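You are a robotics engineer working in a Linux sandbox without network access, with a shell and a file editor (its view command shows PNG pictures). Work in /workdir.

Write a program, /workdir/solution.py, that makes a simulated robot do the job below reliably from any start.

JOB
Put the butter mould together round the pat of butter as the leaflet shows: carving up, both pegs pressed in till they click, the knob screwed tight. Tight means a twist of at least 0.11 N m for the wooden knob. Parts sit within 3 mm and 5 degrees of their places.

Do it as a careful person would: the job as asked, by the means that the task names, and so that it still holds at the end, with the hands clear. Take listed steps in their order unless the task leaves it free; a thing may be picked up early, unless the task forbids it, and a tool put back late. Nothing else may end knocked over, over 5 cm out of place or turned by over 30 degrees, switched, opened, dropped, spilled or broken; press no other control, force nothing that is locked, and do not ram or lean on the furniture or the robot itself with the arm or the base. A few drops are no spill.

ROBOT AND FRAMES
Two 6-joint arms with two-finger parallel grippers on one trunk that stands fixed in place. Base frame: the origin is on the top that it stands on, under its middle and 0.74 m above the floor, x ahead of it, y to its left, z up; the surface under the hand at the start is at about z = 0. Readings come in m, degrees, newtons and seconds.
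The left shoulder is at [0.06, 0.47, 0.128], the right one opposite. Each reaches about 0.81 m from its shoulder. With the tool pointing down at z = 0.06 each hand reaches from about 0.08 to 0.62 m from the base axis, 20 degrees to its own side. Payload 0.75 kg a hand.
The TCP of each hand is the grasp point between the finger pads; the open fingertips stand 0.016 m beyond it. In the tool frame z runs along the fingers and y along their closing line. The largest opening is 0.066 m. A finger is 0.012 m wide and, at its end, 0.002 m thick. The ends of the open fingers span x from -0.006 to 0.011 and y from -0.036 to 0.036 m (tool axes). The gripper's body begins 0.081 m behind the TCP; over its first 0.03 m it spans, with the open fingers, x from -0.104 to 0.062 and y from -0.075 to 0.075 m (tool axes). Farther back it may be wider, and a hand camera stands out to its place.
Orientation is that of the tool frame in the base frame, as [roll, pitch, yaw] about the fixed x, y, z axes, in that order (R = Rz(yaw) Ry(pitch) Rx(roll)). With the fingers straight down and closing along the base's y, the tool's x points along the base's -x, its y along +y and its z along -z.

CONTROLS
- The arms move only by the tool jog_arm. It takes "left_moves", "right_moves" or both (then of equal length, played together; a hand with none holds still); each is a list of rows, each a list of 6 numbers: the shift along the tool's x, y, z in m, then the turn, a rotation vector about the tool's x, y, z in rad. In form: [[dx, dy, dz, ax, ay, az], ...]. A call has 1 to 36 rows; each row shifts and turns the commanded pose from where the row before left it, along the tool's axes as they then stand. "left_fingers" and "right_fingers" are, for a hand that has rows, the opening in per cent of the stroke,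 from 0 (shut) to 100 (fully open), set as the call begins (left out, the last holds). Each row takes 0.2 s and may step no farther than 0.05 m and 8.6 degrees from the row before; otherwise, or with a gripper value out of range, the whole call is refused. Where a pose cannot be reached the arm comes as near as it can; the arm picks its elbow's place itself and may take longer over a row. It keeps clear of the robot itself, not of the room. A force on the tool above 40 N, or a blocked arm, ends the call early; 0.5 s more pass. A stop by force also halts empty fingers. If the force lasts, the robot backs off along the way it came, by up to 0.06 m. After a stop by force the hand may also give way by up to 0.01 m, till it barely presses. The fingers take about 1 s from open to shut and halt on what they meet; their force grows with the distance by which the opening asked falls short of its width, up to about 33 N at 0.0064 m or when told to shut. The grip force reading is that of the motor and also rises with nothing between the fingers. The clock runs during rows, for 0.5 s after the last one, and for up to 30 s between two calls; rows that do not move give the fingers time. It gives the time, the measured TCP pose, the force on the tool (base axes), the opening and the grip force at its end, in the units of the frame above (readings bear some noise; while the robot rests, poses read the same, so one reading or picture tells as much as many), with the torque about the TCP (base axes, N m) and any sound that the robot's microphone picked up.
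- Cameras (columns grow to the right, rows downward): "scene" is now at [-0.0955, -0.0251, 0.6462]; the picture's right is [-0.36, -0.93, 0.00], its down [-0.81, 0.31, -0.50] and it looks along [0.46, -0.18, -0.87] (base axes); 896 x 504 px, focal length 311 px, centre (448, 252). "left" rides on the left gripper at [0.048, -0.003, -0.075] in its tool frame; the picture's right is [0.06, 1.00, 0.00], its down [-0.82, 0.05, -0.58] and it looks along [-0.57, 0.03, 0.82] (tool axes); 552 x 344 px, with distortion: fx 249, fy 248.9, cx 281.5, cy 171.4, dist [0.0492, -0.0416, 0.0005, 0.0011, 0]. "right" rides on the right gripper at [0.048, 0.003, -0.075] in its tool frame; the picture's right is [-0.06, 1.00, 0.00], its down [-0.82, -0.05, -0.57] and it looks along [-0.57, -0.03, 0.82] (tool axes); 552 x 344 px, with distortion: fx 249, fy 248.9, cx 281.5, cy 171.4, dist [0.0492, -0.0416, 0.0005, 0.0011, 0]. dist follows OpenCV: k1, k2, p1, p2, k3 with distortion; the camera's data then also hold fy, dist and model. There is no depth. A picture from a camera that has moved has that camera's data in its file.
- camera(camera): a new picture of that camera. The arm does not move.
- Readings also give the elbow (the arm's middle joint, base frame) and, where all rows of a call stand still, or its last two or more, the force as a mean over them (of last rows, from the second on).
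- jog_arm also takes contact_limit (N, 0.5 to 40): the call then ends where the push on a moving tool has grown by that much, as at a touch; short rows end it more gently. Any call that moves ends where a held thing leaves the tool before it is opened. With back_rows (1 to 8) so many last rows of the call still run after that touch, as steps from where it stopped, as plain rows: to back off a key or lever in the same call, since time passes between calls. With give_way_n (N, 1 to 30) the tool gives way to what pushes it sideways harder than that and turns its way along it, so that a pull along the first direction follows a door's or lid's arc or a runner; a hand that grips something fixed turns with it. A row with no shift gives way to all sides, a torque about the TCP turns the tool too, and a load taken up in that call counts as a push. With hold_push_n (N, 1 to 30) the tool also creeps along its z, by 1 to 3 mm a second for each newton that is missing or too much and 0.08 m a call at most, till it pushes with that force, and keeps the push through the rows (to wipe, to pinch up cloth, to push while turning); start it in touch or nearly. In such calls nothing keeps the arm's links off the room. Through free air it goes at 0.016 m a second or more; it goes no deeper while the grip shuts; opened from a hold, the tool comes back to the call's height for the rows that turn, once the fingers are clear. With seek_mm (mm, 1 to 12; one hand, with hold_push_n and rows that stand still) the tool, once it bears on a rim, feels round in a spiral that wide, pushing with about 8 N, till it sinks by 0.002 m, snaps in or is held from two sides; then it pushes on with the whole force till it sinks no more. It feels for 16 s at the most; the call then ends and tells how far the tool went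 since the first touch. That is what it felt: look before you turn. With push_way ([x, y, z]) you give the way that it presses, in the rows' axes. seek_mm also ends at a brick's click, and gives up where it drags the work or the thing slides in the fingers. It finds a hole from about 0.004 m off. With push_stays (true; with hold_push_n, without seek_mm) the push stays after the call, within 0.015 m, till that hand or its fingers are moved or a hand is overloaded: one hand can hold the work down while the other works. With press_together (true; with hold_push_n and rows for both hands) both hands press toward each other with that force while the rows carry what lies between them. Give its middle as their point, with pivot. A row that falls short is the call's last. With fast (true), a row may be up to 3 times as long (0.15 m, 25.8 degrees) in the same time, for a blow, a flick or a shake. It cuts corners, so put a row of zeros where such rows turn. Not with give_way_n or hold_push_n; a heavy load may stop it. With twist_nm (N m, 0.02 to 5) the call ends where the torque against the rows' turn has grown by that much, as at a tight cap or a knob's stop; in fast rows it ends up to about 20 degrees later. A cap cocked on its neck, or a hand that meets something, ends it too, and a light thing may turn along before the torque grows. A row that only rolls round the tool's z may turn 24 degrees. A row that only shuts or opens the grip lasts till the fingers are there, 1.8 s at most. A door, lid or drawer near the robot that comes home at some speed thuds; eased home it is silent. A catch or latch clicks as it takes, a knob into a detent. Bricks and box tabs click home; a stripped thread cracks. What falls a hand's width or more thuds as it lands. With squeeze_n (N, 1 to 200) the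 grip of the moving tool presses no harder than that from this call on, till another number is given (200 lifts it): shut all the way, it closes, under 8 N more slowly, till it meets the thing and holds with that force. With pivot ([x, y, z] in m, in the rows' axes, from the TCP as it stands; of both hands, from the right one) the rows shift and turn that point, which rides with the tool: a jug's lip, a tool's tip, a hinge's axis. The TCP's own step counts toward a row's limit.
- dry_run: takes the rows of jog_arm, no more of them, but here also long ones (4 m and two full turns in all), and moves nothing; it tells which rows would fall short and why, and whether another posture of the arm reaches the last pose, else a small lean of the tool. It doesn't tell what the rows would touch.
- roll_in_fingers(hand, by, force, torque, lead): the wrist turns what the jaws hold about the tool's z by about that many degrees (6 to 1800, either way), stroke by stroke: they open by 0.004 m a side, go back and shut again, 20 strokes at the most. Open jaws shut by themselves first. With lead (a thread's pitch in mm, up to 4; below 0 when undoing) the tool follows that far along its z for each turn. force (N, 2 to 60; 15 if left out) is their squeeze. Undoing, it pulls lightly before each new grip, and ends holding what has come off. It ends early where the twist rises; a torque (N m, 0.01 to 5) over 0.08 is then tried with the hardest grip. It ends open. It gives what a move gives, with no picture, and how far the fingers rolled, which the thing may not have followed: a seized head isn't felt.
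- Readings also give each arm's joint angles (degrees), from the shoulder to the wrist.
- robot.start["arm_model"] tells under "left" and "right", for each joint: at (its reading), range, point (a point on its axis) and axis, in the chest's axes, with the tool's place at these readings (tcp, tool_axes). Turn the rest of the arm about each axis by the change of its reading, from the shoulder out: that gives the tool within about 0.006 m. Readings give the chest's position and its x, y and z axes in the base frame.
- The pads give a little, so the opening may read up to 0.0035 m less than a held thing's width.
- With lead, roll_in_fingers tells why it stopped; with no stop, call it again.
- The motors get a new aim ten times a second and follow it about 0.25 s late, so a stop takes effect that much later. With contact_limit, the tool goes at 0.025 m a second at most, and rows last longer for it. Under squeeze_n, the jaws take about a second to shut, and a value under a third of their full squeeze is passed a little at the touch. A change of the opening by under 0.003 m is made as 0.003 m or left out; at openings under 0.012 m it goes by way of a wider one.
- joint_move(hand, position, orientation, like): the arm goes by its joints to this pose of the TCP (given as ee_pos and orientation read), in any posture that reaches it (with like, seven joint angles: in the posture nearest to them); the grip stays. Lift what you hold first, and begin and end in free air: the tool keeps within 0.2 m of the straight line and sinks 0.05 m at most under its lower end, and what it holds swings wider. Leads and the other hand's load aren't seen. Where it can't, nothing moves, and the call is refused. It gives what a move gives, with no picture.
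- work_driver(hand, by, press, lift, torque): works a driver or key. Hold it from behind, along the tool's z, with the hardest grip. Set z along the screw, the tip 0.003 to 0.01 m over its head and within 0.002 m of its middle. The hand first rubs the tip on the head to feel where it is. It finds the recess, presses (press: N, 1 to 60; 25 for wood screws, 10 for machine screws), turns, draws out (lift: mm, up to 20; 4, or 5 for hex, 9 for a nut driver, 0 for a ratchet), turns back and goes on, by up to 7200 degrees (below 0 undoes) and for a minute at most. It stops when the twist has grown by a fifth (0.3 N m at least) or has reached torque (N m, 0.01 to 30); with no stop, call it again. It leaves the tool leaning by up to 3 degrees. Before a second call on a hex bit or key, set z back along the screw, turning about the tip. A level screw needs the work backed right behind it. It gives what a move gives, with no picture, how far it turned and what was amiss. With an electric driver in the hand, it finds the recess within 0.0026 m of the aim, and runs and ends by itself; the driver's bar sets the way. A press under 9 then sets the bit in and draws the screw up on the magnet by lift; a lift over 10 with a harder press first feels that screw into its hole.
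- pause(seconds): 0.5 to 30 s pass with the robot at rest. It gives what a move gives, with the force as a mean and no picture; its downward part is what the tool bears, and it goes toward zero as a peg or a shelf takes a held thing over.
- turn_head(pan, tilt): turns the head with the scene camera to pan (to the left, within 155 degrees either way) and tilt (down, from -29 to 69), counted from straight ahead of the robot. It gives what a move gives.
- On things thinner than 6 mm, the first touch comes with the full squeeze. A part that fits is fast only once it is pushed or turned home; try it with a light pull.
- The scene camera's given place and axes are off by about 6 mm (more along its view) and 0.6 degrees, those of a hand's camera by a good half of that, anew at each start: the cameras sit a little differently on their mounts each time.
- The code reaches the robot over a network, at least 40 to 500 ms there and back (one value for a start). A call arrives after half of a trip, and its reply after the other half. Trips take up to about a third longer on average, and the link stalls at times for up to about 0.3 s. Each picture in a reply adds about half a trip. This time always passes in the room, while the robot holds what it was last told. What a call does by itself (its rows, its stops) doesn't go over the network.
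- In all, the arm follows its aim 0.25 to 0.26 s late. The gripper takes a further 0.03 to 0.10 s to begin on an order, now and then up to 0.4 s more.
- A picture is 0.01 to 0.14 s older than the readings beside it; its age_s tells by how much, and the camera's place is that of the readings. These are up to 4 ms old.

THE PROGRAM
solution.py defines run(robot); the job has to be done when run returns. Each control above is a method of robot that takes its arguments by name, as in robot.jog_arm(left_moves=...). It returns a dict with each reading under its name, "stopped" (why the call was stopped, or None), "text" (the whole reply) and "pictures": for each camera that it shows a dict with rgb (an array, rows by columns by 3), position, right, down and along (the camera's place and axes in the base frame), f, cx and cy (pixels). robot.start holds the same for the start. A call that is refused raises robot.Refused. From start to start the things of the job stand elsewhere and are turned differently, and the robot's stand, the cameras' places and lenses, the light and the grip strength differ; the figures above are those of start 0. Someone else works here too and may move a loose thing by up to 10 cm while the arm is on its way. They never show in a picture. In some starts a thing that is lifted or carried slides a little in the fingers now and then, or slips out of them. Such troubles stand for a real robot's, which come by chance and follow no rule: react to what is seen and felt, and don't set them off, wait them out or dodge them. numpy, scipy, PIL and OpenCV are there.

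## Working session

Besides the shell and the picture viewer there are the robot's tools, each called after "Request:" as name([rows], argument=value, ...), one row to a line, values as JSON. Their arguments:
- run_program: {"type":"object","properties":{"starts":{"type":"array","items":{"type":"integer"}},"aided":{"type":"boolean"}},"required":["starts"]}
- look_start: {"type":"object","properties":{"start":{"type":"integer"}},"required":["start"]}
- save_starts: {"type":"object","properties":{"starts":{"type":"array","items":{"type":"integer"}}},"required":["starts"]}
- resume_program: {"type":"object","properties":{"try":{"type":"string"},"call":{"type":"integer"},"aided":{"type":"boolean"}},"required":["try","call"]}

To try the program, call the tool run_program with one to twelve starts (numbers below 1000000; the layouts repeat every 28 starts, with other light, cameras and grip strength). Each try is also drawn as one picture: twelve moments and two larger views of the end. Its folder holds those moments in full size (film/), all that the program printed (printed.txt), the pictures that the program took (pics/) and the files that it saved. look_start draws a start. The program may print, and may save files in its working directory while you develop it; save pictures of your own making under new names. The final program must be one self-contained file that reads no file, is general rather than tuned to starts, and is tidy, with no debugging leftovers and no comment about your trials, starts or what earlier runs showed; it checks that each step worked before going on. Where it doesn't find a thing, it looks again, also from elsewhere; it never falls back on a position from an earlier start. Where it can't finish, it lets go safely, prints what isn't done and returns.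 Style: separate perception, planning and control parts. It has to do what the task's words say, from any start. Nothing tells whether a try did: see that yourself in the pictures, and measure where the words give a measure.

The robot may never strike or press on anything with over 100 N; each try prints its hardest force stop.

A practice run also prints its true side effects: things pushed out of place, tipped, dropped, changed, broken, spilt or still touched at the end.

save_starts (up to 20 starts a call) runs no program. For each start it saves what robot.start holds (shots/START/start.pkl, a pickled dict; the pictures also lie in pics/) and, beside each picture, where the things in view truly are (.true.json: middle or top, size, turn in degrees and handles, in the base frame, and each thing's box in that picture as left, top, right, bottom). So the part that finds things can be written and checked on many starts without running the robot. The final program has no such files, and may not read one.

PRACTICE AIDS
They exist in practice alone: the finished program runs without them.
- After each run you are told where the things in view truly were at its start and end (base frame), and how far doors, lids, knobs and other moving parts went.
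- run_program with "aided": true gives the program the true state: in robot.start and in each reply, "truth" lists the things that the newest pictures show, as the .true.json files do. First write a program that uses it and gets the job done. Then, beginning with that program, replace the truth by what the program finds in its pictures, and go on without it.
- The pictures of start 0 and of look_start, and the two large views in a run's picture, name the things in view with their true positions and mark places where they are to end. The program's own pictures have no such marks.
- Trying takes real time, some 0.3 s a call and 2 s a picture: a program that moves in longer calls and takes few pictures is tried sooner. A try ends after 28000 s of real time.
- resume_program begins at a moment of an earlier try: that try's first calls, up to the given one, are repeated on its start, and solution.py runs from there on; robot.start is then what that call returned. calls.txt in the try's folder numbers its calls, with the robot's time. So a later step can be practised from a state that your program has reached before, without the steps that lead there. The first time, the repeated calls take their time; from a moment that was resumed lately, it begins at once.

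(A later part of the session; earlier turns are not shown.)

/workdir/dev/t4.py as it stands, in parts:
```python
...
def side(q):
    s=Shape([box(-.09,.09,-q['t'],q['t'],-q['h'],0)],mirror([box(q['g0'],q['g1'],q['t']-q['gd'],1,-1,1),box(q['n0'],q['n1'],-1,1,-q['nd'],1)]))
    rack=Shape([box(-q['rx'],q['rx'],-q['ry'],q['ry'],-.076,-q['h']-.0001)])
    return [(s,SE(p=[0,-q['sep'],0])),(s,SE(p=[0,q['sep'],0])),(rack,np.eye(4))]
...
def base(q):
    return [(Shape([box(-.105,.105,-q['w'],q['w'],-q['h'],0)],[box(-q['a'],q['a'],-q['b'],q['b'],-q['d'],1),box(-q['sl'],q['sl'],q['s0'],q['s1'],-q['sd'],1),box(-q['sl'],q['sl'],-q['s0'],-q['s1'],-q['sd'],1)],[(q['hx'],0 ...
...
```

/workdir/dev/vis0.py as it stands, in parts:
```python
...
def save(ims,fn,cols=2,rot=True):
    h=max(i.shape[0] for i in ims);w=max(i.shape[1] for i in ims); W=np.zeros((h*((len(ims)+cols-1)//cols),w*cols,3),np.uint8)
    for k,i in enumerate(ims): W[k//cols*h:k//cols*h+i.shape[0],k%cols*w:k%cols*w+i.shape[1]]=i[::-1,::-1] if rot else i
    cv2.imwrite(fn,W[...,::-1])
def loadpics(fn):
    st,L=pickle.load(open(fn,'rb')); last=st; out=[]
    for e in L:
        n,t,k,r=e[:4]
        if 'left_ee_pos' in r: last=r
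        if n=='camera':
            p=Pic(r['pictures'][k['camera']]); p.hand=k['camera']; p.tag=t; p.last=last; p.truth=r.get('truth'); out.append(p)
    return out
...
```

```bash
cd /workdir
cd dev; python3 -c "
from vis0 import *
pics=loadpics('../runs/006_start1/log.pkl')
F=[p for p in pics if p.tag=='fing']; H=[p for p in pics if p.tag=='hand']
def g(p,x0,x1,y0,y1,s):
    im=(255*(p.rgb/255.)**.55).astype(np.uint8); im=cv2.resize(im[y0:y1,x0:x1],None,fx=s,fy=s,interpolation=cv2.INTER_CUBIC)
    for x in range((x0+19)//20*20,x1,20):
        for y in range((y0+19)//20*20,y1,20): cv2.circle(im,(int((x-x0+.5)*s),int((y-y0+.5)*s)),1,(0,255,0),-1)
        cv2.putText(im,str(x),(int((x-x0)*s)-10,12),0,.35,(0,0,255))
    for y in range((y0+19)//20*20,y1,20): cv2.putText(im,str(y),(0,int((y-y0)*s)+4),0,.35,(0,0,255))
    return im
save([g(F[0],0,250,94,344,2.4),g(F[2],20,270,94,344,2.4),g(F[5],50,300,94,344,2.4),g(H[0],300,440,130,344,2.8),g(H[1],240,440,130,344,2.8)],'../pics/a.png',3,False)
print([p.last[p.hand+'_opening'] for p in F])
"
```

```text
[0.066, 0.0499, 0.0331, 0.017, 0.006, 0.0, 0.0331, 0.066, 0.066, 0.0499, 0.0331, 0.0161, 0.006, 0.0, 0.0331, 0.066]
```

View /workdir/pics/a.png

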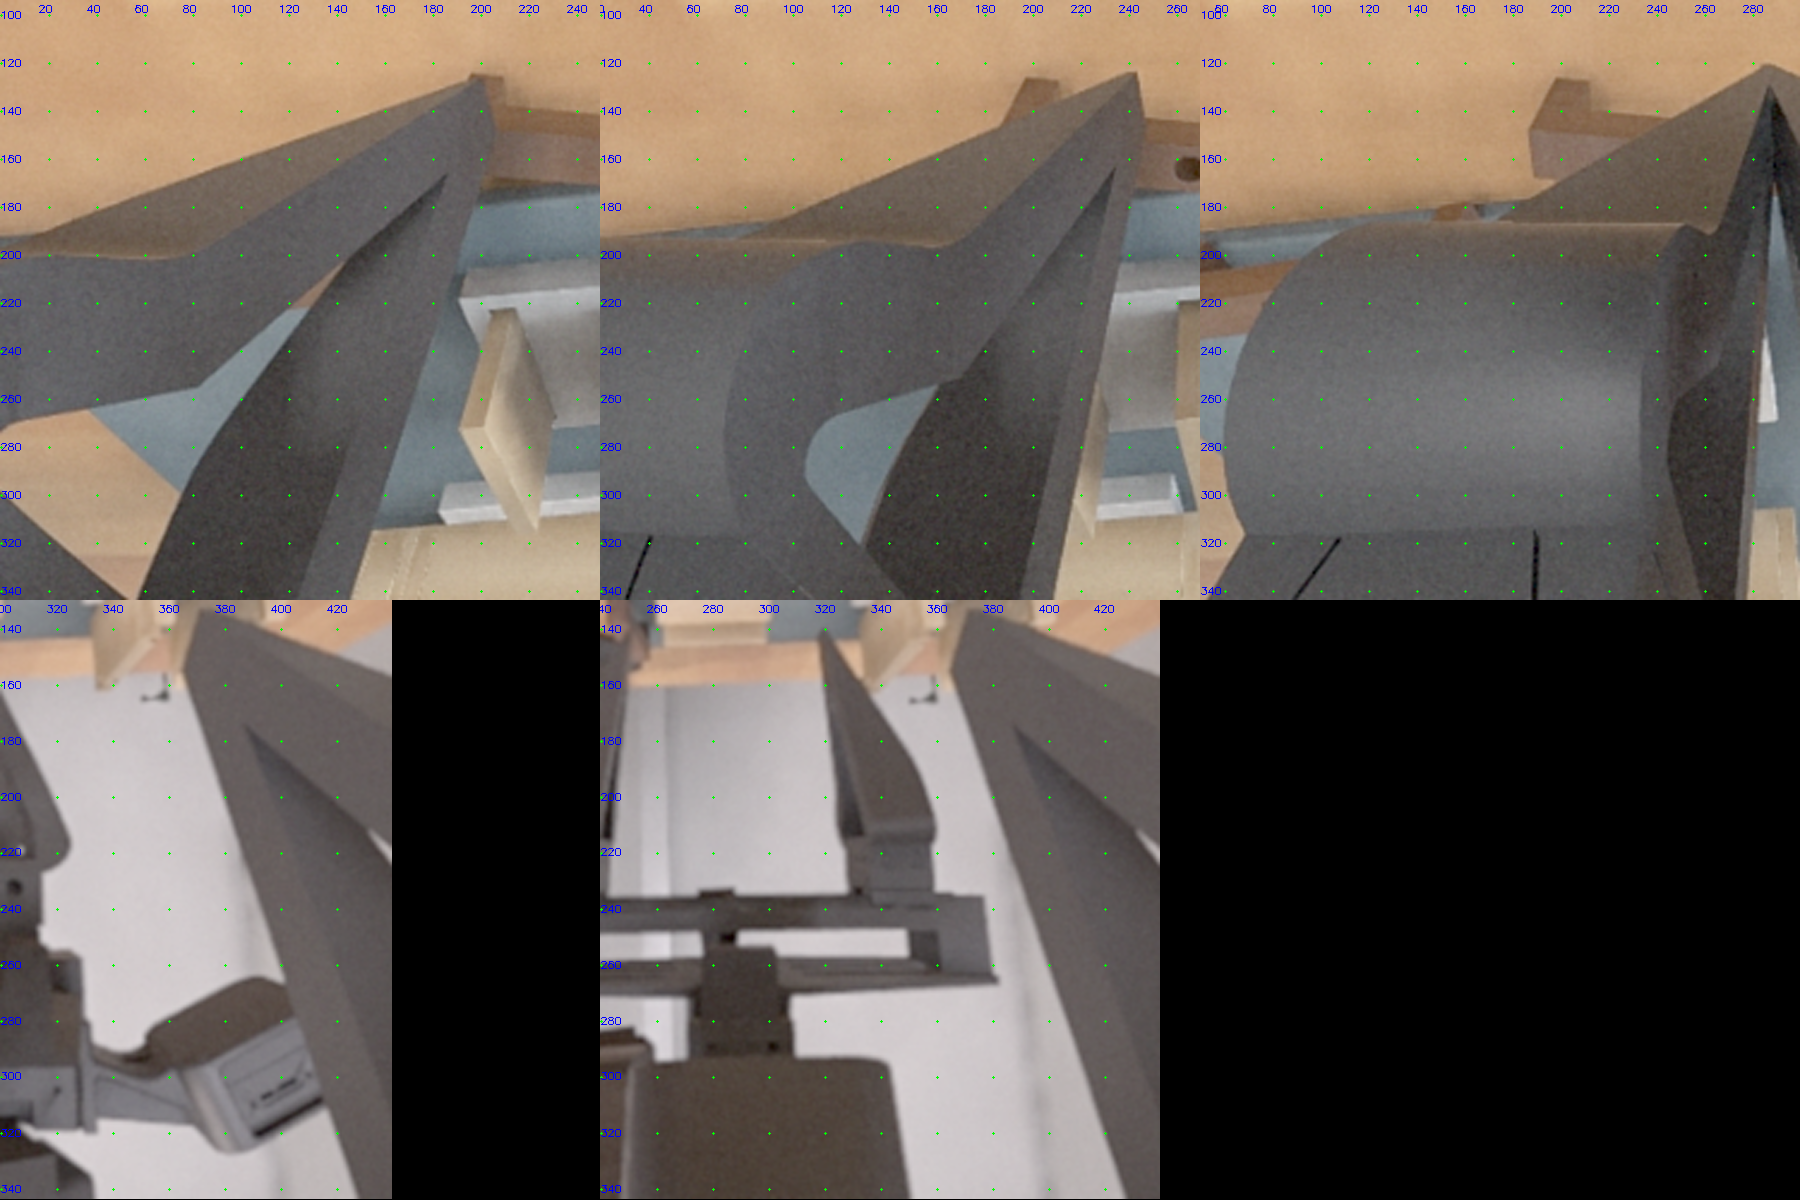

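```bash
cd /workdir; ls; wc -l dev/*.py solution.py; ls runs
```

```text
dev
pics
runs
shots
solution.py
start0
   48 dev/bot.py
   31 dev/head.py
   43 dev/kin.py
   12 dev/mont.py
   18 dev/t1.py
   15 dev/t2.py
   18 dev/t3.py
   41 dev/t4.py
   26 dev/t5.py
  178 dev/vis0.py
   28 solution.py
  458 total
002_start1
004_start0
005_start0
006_start1
007_start1
008_start1
```

```bash
cd /workdir; cat dev/kin.py dev/bot.py dev/vis0.py
```

```text
import numpy as np
from scipy.spatial.transform import Rotation as Rot
np.set_printoptions(precision=4, suppress=True, linewidth=170)
SH={'left':np.array([0.06,0.47,0.128]),'right':np.array([0.06,-0.47,0.128])}
L1=np.hypot(0.3,0.05955); A1=np.arctan2(0.05955,0.3); L2=0.3; L3=0.1998
LO=np.radians([-175,-104,2,-175,-105,-175]); HI=np.radians([175,70,178,175,126,175])
def Rx(a): c,s=np.cos(a),np.sin(a); return np.array([[1,0,0],[0,c,-s],[0,s,c]])
def Ry(a): c,s=np.cos(a),np.sin(a); return np.array([[c,0,s],[0,1,0],[-s,0,c]])
def Rz(a): c,s=np.cos(a),np.sin(a); return np.array([[c,-s,0],[s,c,0],[0,0,1]])
def SE(R=np.eye(3),p=(0,0,0)):
    T=np.eye(4); T[:3,:3]=R; T[:3,3]=p; return T
def inv(T): return SE(T[:3,:3].T,-T[:3,:3].T@T[:3,3])
# q in a common convention (right arm's signs)
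def fk_all(h,q):
    R1=Rz(q[0]); R2=R1@Ry(q[1]); e=SH[h]+R2@np.array([0.05955,0,0.3])
    R3=R2@Ry(q[2]); w=e+R3[:,2]*L2
    R4=R3@Rz(q[3]); R5=R4@Ry(q[4]); R6=R5@Rz(q[5])
    return SE(R6,w+R6[:,2]*L3),[SH[h],SH[h],e,e,w,w],[np.array([0,0,1.]),R1[:,1],R1[:,1],R3[:,2],R4[:,1],R5[:,2]]
def fk(h,q): return fk_all(h,q)[0]
def qread(r,h):
    a=np.radians(np.delete(r[h+'_joint angles'],2))
    return a*([-1,1,1,-1,1,-1] if h=='left' else 1)
def ik(h,T,margin=0):
    w=T[:3,3]-T[:3,2]*L3-SH[h]; rho=np.hypot(w[0],w[1]); d=np.hypot(rho,w[2])
    c=(d*d-L1*L1-L2*L2)/(2*L1*L2)
    if abs(c)>1: return None
    b=np.arccos(c); q1=np.arctan2(w[1],w[0])
    q2=np.arctan2(rho,w[2])-np.arctan2(L2*np.sin(b),L1+L2*np.cos(b))-A1; q3=b+A1
    M=(Rz(q1)@Ry(q2+q3)).T@T[:3,:3]
    q5=np.arccos(np.clip(M[2,2],-1,1)); q4=np.arctan2(M[1,2],M[0,2]); q6=np.arctan2(M[2,1],-M[2,0])
    q=np.array([q1,q2,q3,q4,q5,q6])
    if np.any(q<LO+margin) or np.any(q>HI-margin): return None
    return q
def pose(r,h):
    return SE(Rot.from_euler('xyz',r[h+'_orientation'],degrees=True).as_matrix(),r[h+'_ee_pos'])
def campose(p):
    R=np.array([p['right'],p['down'],p['along']]).T; U,_,V=np.linalg.svd(R); return SE(U@V,p['position'])
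def mk(p,yaw=0,pitch=0,roll=0):
    return SE(Rot.from_euler('ZYX',[yaw,-pitch,roll],degrees=True).as_matrix()@np.diag([-1.,1,-1]),p)
def rv(R): return Rot.from_matrix(R).as_rotvec()
def err(A,B): return np.r_[(A[:3,3]-B[:3,3])*1000,np.degrees(rv(A[:3,:3]@B[:3,:3].T))]
def jac(h,q):
    T,P,A=fk_all(h,q); return np.array([np.r_[np.cross(a,T[:3,3]-p),a] for p,a in zip(P,A)]).T
import pickle
from kin import *
LOG=[]
def rows_from(Ts):
    out=[]
    for A,B in zip(Ts[:-1],Ts[1:]):
        D=inv(A)@B; out.append([float(x) for x in np.r_[D[:3,3],rv(D[:3,:3])]])
    return out
def interp(A,B,s):
    return SE(A[:3,:3]@Rot.from_rotvec(rv(A[:3,:3].T@B[:3,:3])*s).as_matrix(),A[:3,3]*(1-s)+B[:3,3]*s)
def line(A,B,step=0.035,ang=7.5):
    e=err(A,B); n=int(max(1,np.ceil(np.linalg.norm(e[:3])/1000/step),np.ceil(np.linalg.norm(e[3:])/ang)))
    return [interp(A,B,i/n) for i in range(1,n+1)]
def jline(h,A,B,step=0.035,ang=7.5):
    qa,qb=ik(h,A),ik(h,B)
    for n in range(1,200):
        Ts=[A]
        for i in range(1,n+1):
            T=fk(h,qa+(qb-qa)*i/n); T[2,3]=max(T[2,3],A[2,3]+(B[2,3]-A[2,3])*i/n); Ts.append(T)
        es=np.array([err(a,b) for a,b in zip(Ts[:-1],Ts[1:])])
        if np.linalg.norm(es[:,:3],axis=1).max()<step*1000 and np.linalg.norm(es[:,3:],axis=1).max()<ang: return Ts[1:]
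class Bot:
    def __init__(s,robot):
        s.r=robot; s.last=robot.start; s.cmd={h:pose(s.last,h) for h in SH}
    def call(s,name,tag='',**k):
        r=getattr(s.r,name)(**k)
        LOG.append((name,tag,k,r,dict(s.cmd)))
        if 'left_ee_pos' in r: s.last=r
        return r
    def path(s,h,Ts,tag='',quiet=False,**k):
        rows=rows_from([s.cmd[h]]+Ts); s.cmd[h]=Ts[-1]
        for i in range(0,len(rows),36):
            r=s.call('jog_arm',tag,**{h+'_moves':rows[i:i+36]},**k)
        if not quiet: print(tag,h,'err',err(pose(r,h),Ts[-1]).round(1),np.degrees(ik(h,pose(r,h))-ik(h,Ts[-1])).round(2),r['stopped'],r[h+'_wrist_force'],r['clock'])
        return r
    def go(s,h,T,tag='',**k): return s.path(h,line(s.cmd[h],T)+[T],tag,**k)
    def via(s,h,T,z,tag='',**k):
        A=s.cmd[h].copy(); B=T.copy(); Ts=[]
        A[2,3]=max(A[2,3],z); B[2,3]=max(B[2,3],z)
        while ik(h,A) is None: A[2,3]-=0.005
        while ik(h,B) is None: B[2,3]-=0.005
        return s.path(h,line(s.cmd[h],A)+jline(h,A,B)+line(B,T)+[T],tag,**k)
    def cam(s,h,tag=''): return s.call('camera',tag,camera=h)['pictures'][h]
    def save(s): pickle.dump((s.r.start,LOG),open('log.pkl','wb'))
def view(p,yaw,pitch,d,v=-0.25):
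    # tool pose whose camera sees p at distance d, at normalised row v
    T=mk([0,0,0],yaw,pitch); c=np.array([0.048,0,-0.075]); dirn=np.array([-0.57,0,0.82])+v*np.array([-0.82,0,-0.57]); dirn/=np.linalg.norm(dirn)
    T[:3,3]=np.array(p)-T[:3,:3]@(c+d*dirn); return T
import cv2, pickle, itertools
from kin import *
from scipy.spatial import cKDTree
from scipy.optimize import least_squares
def expm(x): return SE(Rot.from_rotvec(x[3:]).as_matrix(),x[:3])
def logm(T): return np.r_[T[:3,3],rv(T[:3,:3])]
def ap(T,P): return P@T[:3,:3].T+T[:3,3]
def box(x0,x1,y0,y1,z0,z1): return np.array([[min(x0,x1),min(y0,y1),min(z0,z1)],[max(x0,x1),max(y0,y1),max(z0,z1)]])
class Shape:
    def __init__(s,add=(),cut=(),circles=(),lines=(),lathes=(),step=0.002,solids=None):
        segs=list(lines); s.boxes=np.zeros((0,2,3)); s.lathes=lathes
        if len(add):
            A=np.array(list(add)+list(cut)); g=[np.unique(A[:,:,k].round(7)) for k in range(3)]
            C=np.stack(np.meshgrid(*[(a[1:]+a[:-1])/2 for a in g],indexing='ij'),-1)
            ins=lambda B:np.any([np.all((C>b[0])&(C<b[1]),-1) for b in B],0) if len(B) else np.zeros(C.shape[:3],bool)
            occ=ins(add)&~ins(cut); pad=np.pad(occ,1).astype(int)
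            for k in range(3):
                i,j=[a for a in range(3) if a!=k]; M=pad.transpose(i,j,k)
                cnt=(M[1:,1:]+M[:-1,1:]+M[1:,:-1]+M[:-1,:-1]); cnt=np.where(cnt%2==1,cnt,0)
                for a,b in zip(*np.nonzero(cnt.any(2))):
                    d=np.diff((cnt[a,b]>0).astype(int))
                    for lo,hi in zip(np.nonzero(d==1)[0],np.nonzero(d==-1)[0]):
                        p=np.zeros((2,3)); p[:,i]=g[i][a]; p[:,j]=g[j][b]; p[:,k]=g[k][lo],g[k][hi]; segs.append(p)
            bx=[]; left=occ.copy()
            while left.any():
                lo=np.array(np.unravel_index(np.argmax(left),left.shape)); hi=lo+1
                sl=lambda l,h:tuple(slice(a,b) for a,b in zip(l,h))
                for k in range(3):
                    e=np.eye(3,dtype=int)[k]
                    while hi[k]<occ.shape[k] and occ[sl(lo,hi+e)].all(): hi=hi+e
                    while lo[k]>0 and occ[sl(lo-e,hi)].all(): lo=lo-e
                left[sl(lo,hi)]=False; bx.append([[g[k][lo[k]] for k in range(3)],[g[k][hi[k]] for k in range(3)]])
            s.boxes=np.array(bx)
        if solids is not None: s.boxes=np.concatenate([s.boxes,np.array(solids)])
        s.segs=np.array(segs,float).reshape(-1,2,3); s.circles=np.array(circles,float).reshape(-1,4); s.step=step
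        s.layout=None
    def make_layout(s):
        I=[];F=[]
        for i,(a,b) in enumerate(s.segs):
            L=np.linalg.norm(b-a); n=max(1,int((L-0.002)/s.step)); f=(0.001+(np.arange(n)+.5)/n*(L-0.002))/L if L>0.003 else np.array([.5])
            I+= [i]*len(f); F+=list(f)
        return np.array(I,int),np.array(F)
    def samples(s,eye,layout=None):
        if layout is None:
            if s.layout is None: s.layout=s.make_layout()
            layout=s.layout
        I,F=layout; a,b=s.segs[I,0],s.segs[I,1]
        P=[a+(b-a)*F[:,None]]; D=[(b-a)/np.linalg.norm(b-a,axis=1)[:,None]]; E=[I]; k=len(s.segs)
        t=np.arange(24)*np.pi/12; c=np.c_[np.cos(t),np.sin(t),0*t]; d=np.c_[-np.sin(t),np.cos(t),0*t]
        for x,y,z,r in s.circles: P.append([x,y,z]+r*c); D.append(d); E.append([k]*24); k+=1
        for prof in s.lathes:
            az=np.arctan2(eye[1],eye[0]); rho=np.hypot(eye[0],eye[1])
            for (r0,z0),(r1,z1),n in prof:
                m=(r1-r0)/(z1-z0); cs=np.clip((r0+m*(eye[2]-z0))/rho,-1,1); f=(np.arange(n)+.5)/n
                for sg in (1,-1):
                    u=np.array([np.cos(az+sg*np.arccos(cs)),np.sin(az+sg*np.arccos(cs)),0]); a=u*r0+[0,0,z0]; b=u*r1+[0,0,z1]
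                    p=a+(b-a)*f[:,None]
                    if abs(cs)>=1: p=p*np.nan
                    P.append(p); D.append(np.tile((b-a)/np.linalg.norm(b-a),(n,1))); E.append([k]*n); k+=1
        return np.concatenate(P),np.concatenate(D),np.concatenate(E).astype(int)
def hidden(P,eye,boxes,grow=-5e-5):
    if not len(boxes): return np.zeros(len(P),bool)
    d=eye-P; d[np.abs(d)<1e-12]=1e-12
    a=(boxes[None,:,0]-grow-P[:,None])/d[:,None]; b=(boxes[None,:,1]+grow-P[:,None])/d[:,None]
    t0=np.minimum(a,b).max(2); t1=np.maximum(a,b).min(2)
    return ((t1>np.maximum(t0,0))&(t0<1)).any(1)
class Pic:
    def __init__(s,p):
        s.rgb=p['rgb']; s.f=np.array([p['f'],p.get('fy',p['f'])]); s.c=np.array([p['cx'],p['cy']])+CO; s.k=np.array(p.get('dist',np.zeros(5)),float); s.T=campose(p)
        s.h,s.w=s.rgb.shape[:2]; s.img=cv2.GaussianBlur(s.rgb.astype(np.float32),(0,0),0.6); s.lin=cv2.GaussianBlur((255*(s.rgb/255.)**2.2).astype(np.float32),(0,0),0.6); s.mask=np.zeros((s.h,s.w),bool)
    def proj(s,X):
        z=np.maximum(X[...,2],1e-3); x=X[...,0]/z; y=X[...,1]/z; r=np.minimum(x*x+y*y,2.2); k1,k2,p1,p2,k3=s.k
        g=1+r*(k1+r*(k2+r*k3))
        return np.stack([x*g+2*p1*x*y+p2*(r+2*x*x),y*g+p1*(r+2*y*y)+2*p2*x*y],-1)*s.f+s.c
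    def ray(s,uv):
        K=np.array([[s.f[0],0,s.c[0]],[0,s.f[1],s.c[1]],[0,0,1]]); u=cv2.undistortPoints(np.array(uv,float).reshape(-1,1,2),K,s.k)[:,0]; return np.c_[u,np.ones(len(u))]
    def ok(s,uv,m=3):
        g=np.isfinite(uv).all(-1); uv=np.nan_to_num(uv)
        g&=(uv[...,0]>m)&(uv[...,0]<s.w-1-m)&(uv[...,1]>m)&(uv[...,1]<s.h-1-m)
        return g&~s.mask[np.clip(uv[...,1],0,s.h-1).round().astype(int),np.clip(uv[...,0],0,s.w-1).round().astype(int)]
    def grad(s,uv,n,R):
        o=np.arange(-R-1,R+1.01,0.5); t=np.c_[-n[:,1],n[:,0]]; acc=0
        for a in (-1.2,0,1.2):
            q=(uv[:,None]+o[None,:,None]*n[:,None]+a*t[:,None]).astype(np.float32)
            acc=acc+cv2.remap(s.img,q[...,0],q[...,1],cv2.INTER_CUBIC,borderMode=cv2.BORDER_REPLICATE)/3
        g=np.linalg.norm(acc[:,3:-1]-acc[:,1:-3],axis=2)
        return o[2:-2],g*s.ok(uv[:,None]+o[None,2:-2,None]*n[:,None],1)
CO=0.0
def visible(pic,sh,X,occ=(),layout=None,sep=2.5):
    eye=inv(X)[:3,3]; P,D,E=sh.samples(eye,layout); C=ap(X,P); uv=pic.proj(C)
    g=pic.ok(uv)&(C[:,2]>0.02); idx=np.nonzero(g)[0]
    idx=idx[~hidden(P[idx],eye,sh.boxes)]
    for o,Y in occ:
        Yi=inv(Y); idx=idx[~hidden(ap(Yi,C[idx]),Yi[:3,3],o.boxes)]
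    t=pic.proj(ap(X,P[idx]+D[idx]*1e-4))-uv[idx]; L=np.linalg.norm(t,axis=1); t/=L[:,None]; n=np.c_[-t[:,1],t[:,0]]
    keep=L*1e4>0.25*pic.f[0]/C[idx,2]
    if sep and len(idx):
        pr=cKDTree(uv[idx]).query_pairs(sep+2,output_type='ndarray'); a,b=pr.T; d=uv[idx][a]-uv[idx][b]
        bad=(E[idx][a]!=E[idx][b])&(np.abs((n[a]*n[b]).sum(1))>0.9)&(np.abs((d*n[a]).sum(1))<sep)&(np.abs((d*n[a]).sum(1))>0.4)
        keep[a[bad]]=False; keep[b[bad]]=False
    idx=idx[keep]; return idx,P[idx],uv[idx],n[keep],E[idx]
def measure(pic,uv,n,R,thr=4):
    o,g=pic.grad(uv,n,R)
    pk=np.zeros_like(g); pk[:,1:-1]=g[:,1:-1]*((g[:,1:-1]>=g[:,:-2])&(g[:,1:-1]>g[:,2:])&(g[:,2:]>0)&(g[:,:-2]>0))
    k=np.argmax(pk*np.exp(-0.5*(o/(0.7*R))**2),1).clip(1,len(o)-2); i=np.arange(len(k))
    a,b,c=g[i,k-1],g[i,k],g[i,k+1]; d=o[k]+0.5*np.clip(0.5*(a-c)/np.minimum(a-2*b+c,-1e-6),-1,1)
    return d,np.clip((pk[i,k]-thr)/(3*thr),0,1)
def fit(pic,sh,X,Rs=(8,5,3,2,2),prior=(0.01,0.1),occ=(),X0=None):
    X0=X if X0 is None else X0
    for R in Rs:
        idx,P,uv,n,E=visible(pic,sh,X,occ,sep=2.5 if R<4 else 0)
        if len(idx)<10: return X,0,None
        d,w=measure(pic,uv,n,R); tgt=uv+n*d[:,None]
        f=lambda x:np.r_[w*((pic.proj(ap(X@expm(x),P))-tgt)*n).sum(1),logm(inv(X0)@X@expm(x))/np.repeat(prior,3)]
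        X=X@expm(least_squares(f,np.zeros(6),loss='cauchy',f_scale=R/5,x_scale=np.repeat([1e-3,1e-2],3),max_nfev=15).x)
    r=((pic.proj(ap(X,P))-tgt)*n).sum(1)
    return X,np.mean(w*np.exp(-r*r/2/0.6**2)),np.sqrt(np.average(np.minimum(r*r,1),weights=w))
def draw(pic,items,sc=3,box=None,occ=True):
    im=cv2.resize(pic.rgb,None,fx=sc,fy=sc,interpolation=cv2.INTER_CUBIC)
    for k,(sh,X) in enumerate(items):
        idx,P,uv,n,E=visible(pic,sh,X,[it for j,it in enumerate(items) if j!=k] if occ else (),sep=0)
        for u in (uv+.5)*sc-.5: cv2.circle(im,(int(round(u[0])),int(round(u[1]))),1,(0,255,255),-1)
    if box is not None: im=im[box[1]*sc:box[3]*sc,box[0]*sc:box[2]*sc]
    return im
def save(ims,fn,cols=2,rot=True):
    h=max(i.shape[0] for i in ims);w=max(i.shape[1] for i in ims); W=np.zeros((h*((len(ims)+cols-1)//cols),w*cols,3),np.uint8)
    for k,i in enumerate(ims): W[k//cols*h:k//cols*h+i.shape[0],k%cols*w:k%cols*w+i.shape[1]]=i[::-1,::-1] if rot else i
    cv2.imwrite(fn,W[...,::-1])
def loadpics(fn):
    st,L=pickle.load(open(fn,'rb')); last=st; out=[]
    for e in L:
        n,t,k,r=e[:4]
        if 'left_ee_pos' in r: last=r
        if n=='camera':
            p=Pic(r['pictures'][k['camera']]); p.hand=k['camera']; p.tag=t; p.last=last; p.truth=r.get('truth'); out.append(p)
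    return out
def score(pic,P,D,X):
    if not hasattr(pic,'G'):
        im=cv2.GaussianBlur(pic.img,(0,0),1.5); gx=cv2.Sobel(im,cv2.CV_32F,1,0)/8; gy=cv2.Sobel(im,cv2.CV_32F,0,1)/8
        a,b,c=(gx*gx).sum(2),(gx*gy).sum(2),(gy*gy).sum(2); t=a+c+9; pic.G=cv2.GaussianBlur(np.dstack([(a-c)/t,2*b/t])*~pic.mask[...,None],(0,0),1.0)
    C=P@X[:,:3,:3].transpose(0,2,1)+X[:,None,:3,3]; uv=pic.proj(C); t=pic.proj(C+1e-4*D@X[:,:3,:3].transpose(0,2,1))-uv; t/=np.linalg.norm(t,axis=-1,keepdims=True)+1e-12
    g=cv2.remap(pic.G,uv[...,0].astype(np.float32),uv[...,1].astype(np.float32),cv2.INTER_LINEAR)
    return (g[...,0]*(t[...,1]**2-t[...,0]**2)-g[...,1]*2*t[...,0]*t[...,1]).mean(1)
def masks(pics):
    for p in pics:
        if p.hand!='scene': p.mask=np.load(f'/workdir/dev/mask_{p.hand}.npy')
def bundle(pics,Xs,make,par,free,Rs=(4,3,2,2),sig=None):
    # make(par)-> list of (shape, pose in common frame)
    par=dict(par); Xs=list(Xs)
    for R in Rs:
        items=make(par); obs=[]
        for i,(p,X) in enumerate(zip(pics,Xs)):
            for k,(sh,Y) in enumerate(items):
                idx,P,uv,n,E=visible(p,sh,X@Y,[(s2,X@Y2) for j,(s2,Y2) in enumerate(items) if j!=k])
                if len(idx)==0: continue
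                d,w=measure(p,uv,n,R); obs.append((i,k,idx,sh.layout,uv+n*d[:,None],n,w))
        def res(items,Xs):
            return np.concatenate([w*((pics[i].proj(ap(Xs[i]@items[k][1],items[k][0].samples(inv(Xs[i]@items[k][1])[:3,3],lay)[0][idx]))-tgt)*n).sum(1) for i,k,idx,lay,tgt,n,w in obs])
        own=np.concatenate([[o[0]]*len(o[2]) for o in obs])
        for it in range(3):
            items=make(par); r=np.nan_to_num(res(items,Xs)); J=np.zeros((len(r),len(free)+6*len(Xs)))
            for a,f in enumerate(free): J[:,a]=(res(make({**par,f:par[f]+2e-6}),Xs)-r)/2e-6
            for a in range(6):
                dr=(res(items,[X@expm(np.eye(6)[a]*1e-6) for X in Xs])-r)/1e-6; J[np.arange(len(r)),len(free)+6*own+a]=dr
            J=np.nan_to_num(J); w=1/(1+(r/(R/5))**2); H=J.T@(J*w[:,None])+np.diag([1e6]*len(free)+[1e4,1e4,1e4,1e2,1e2,1e2]*len(Xs)); x=-np.linalg.solve(H,J.T@(w*r))
            for a,f in enumerate(free): par[f]+=np.clip(x[a],-4e-4,4e-4)
            Xs=[X@expm(x[len(free)+6*i:][:6]) for i,X in enumerate(Xs)]
    sd=np.sqrt(np.diag(np.linalg.inv(H)))*0.3
    print({f:f'{par[f]*1000:.2f}+-{sd[a]*1000:.2f}' for a,f in enumerate(free)},'med',np.median(np.abs(r[r!=0])).round(3))
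    return par,Xs
def search(p,items,X,rng=3,st=.5):
    P=[];D=[]
    for k,(sh,Y) in enumerate(items):
        idx,P1,uv,n,E=visible(p,sh,X@Y,[(s2,X@Y2) for j,(s2,Y2) in enumerate(items) if j!=k],sep=0)
        P.append(ap(Y,P1)); D.append(sh.samples(inv(X@Y)[:3,3])[1][idx]@Y[:3,:3].T)
    P=np.concatenate(P);D=np.concatenate(D); k=max(1,len(P)//250)
    g=np.radians(np.arange(-rng,rng+.01,st)); c=np.array([expm(np.r_[0,0,z,a,b,c])@X for a in g for b in g for c in np.radians([-1.5,0,1.5]) for z in (-.005,0,.005)])
    return c[np.argmax(score(p,P[::k],D[::k],c))]
```

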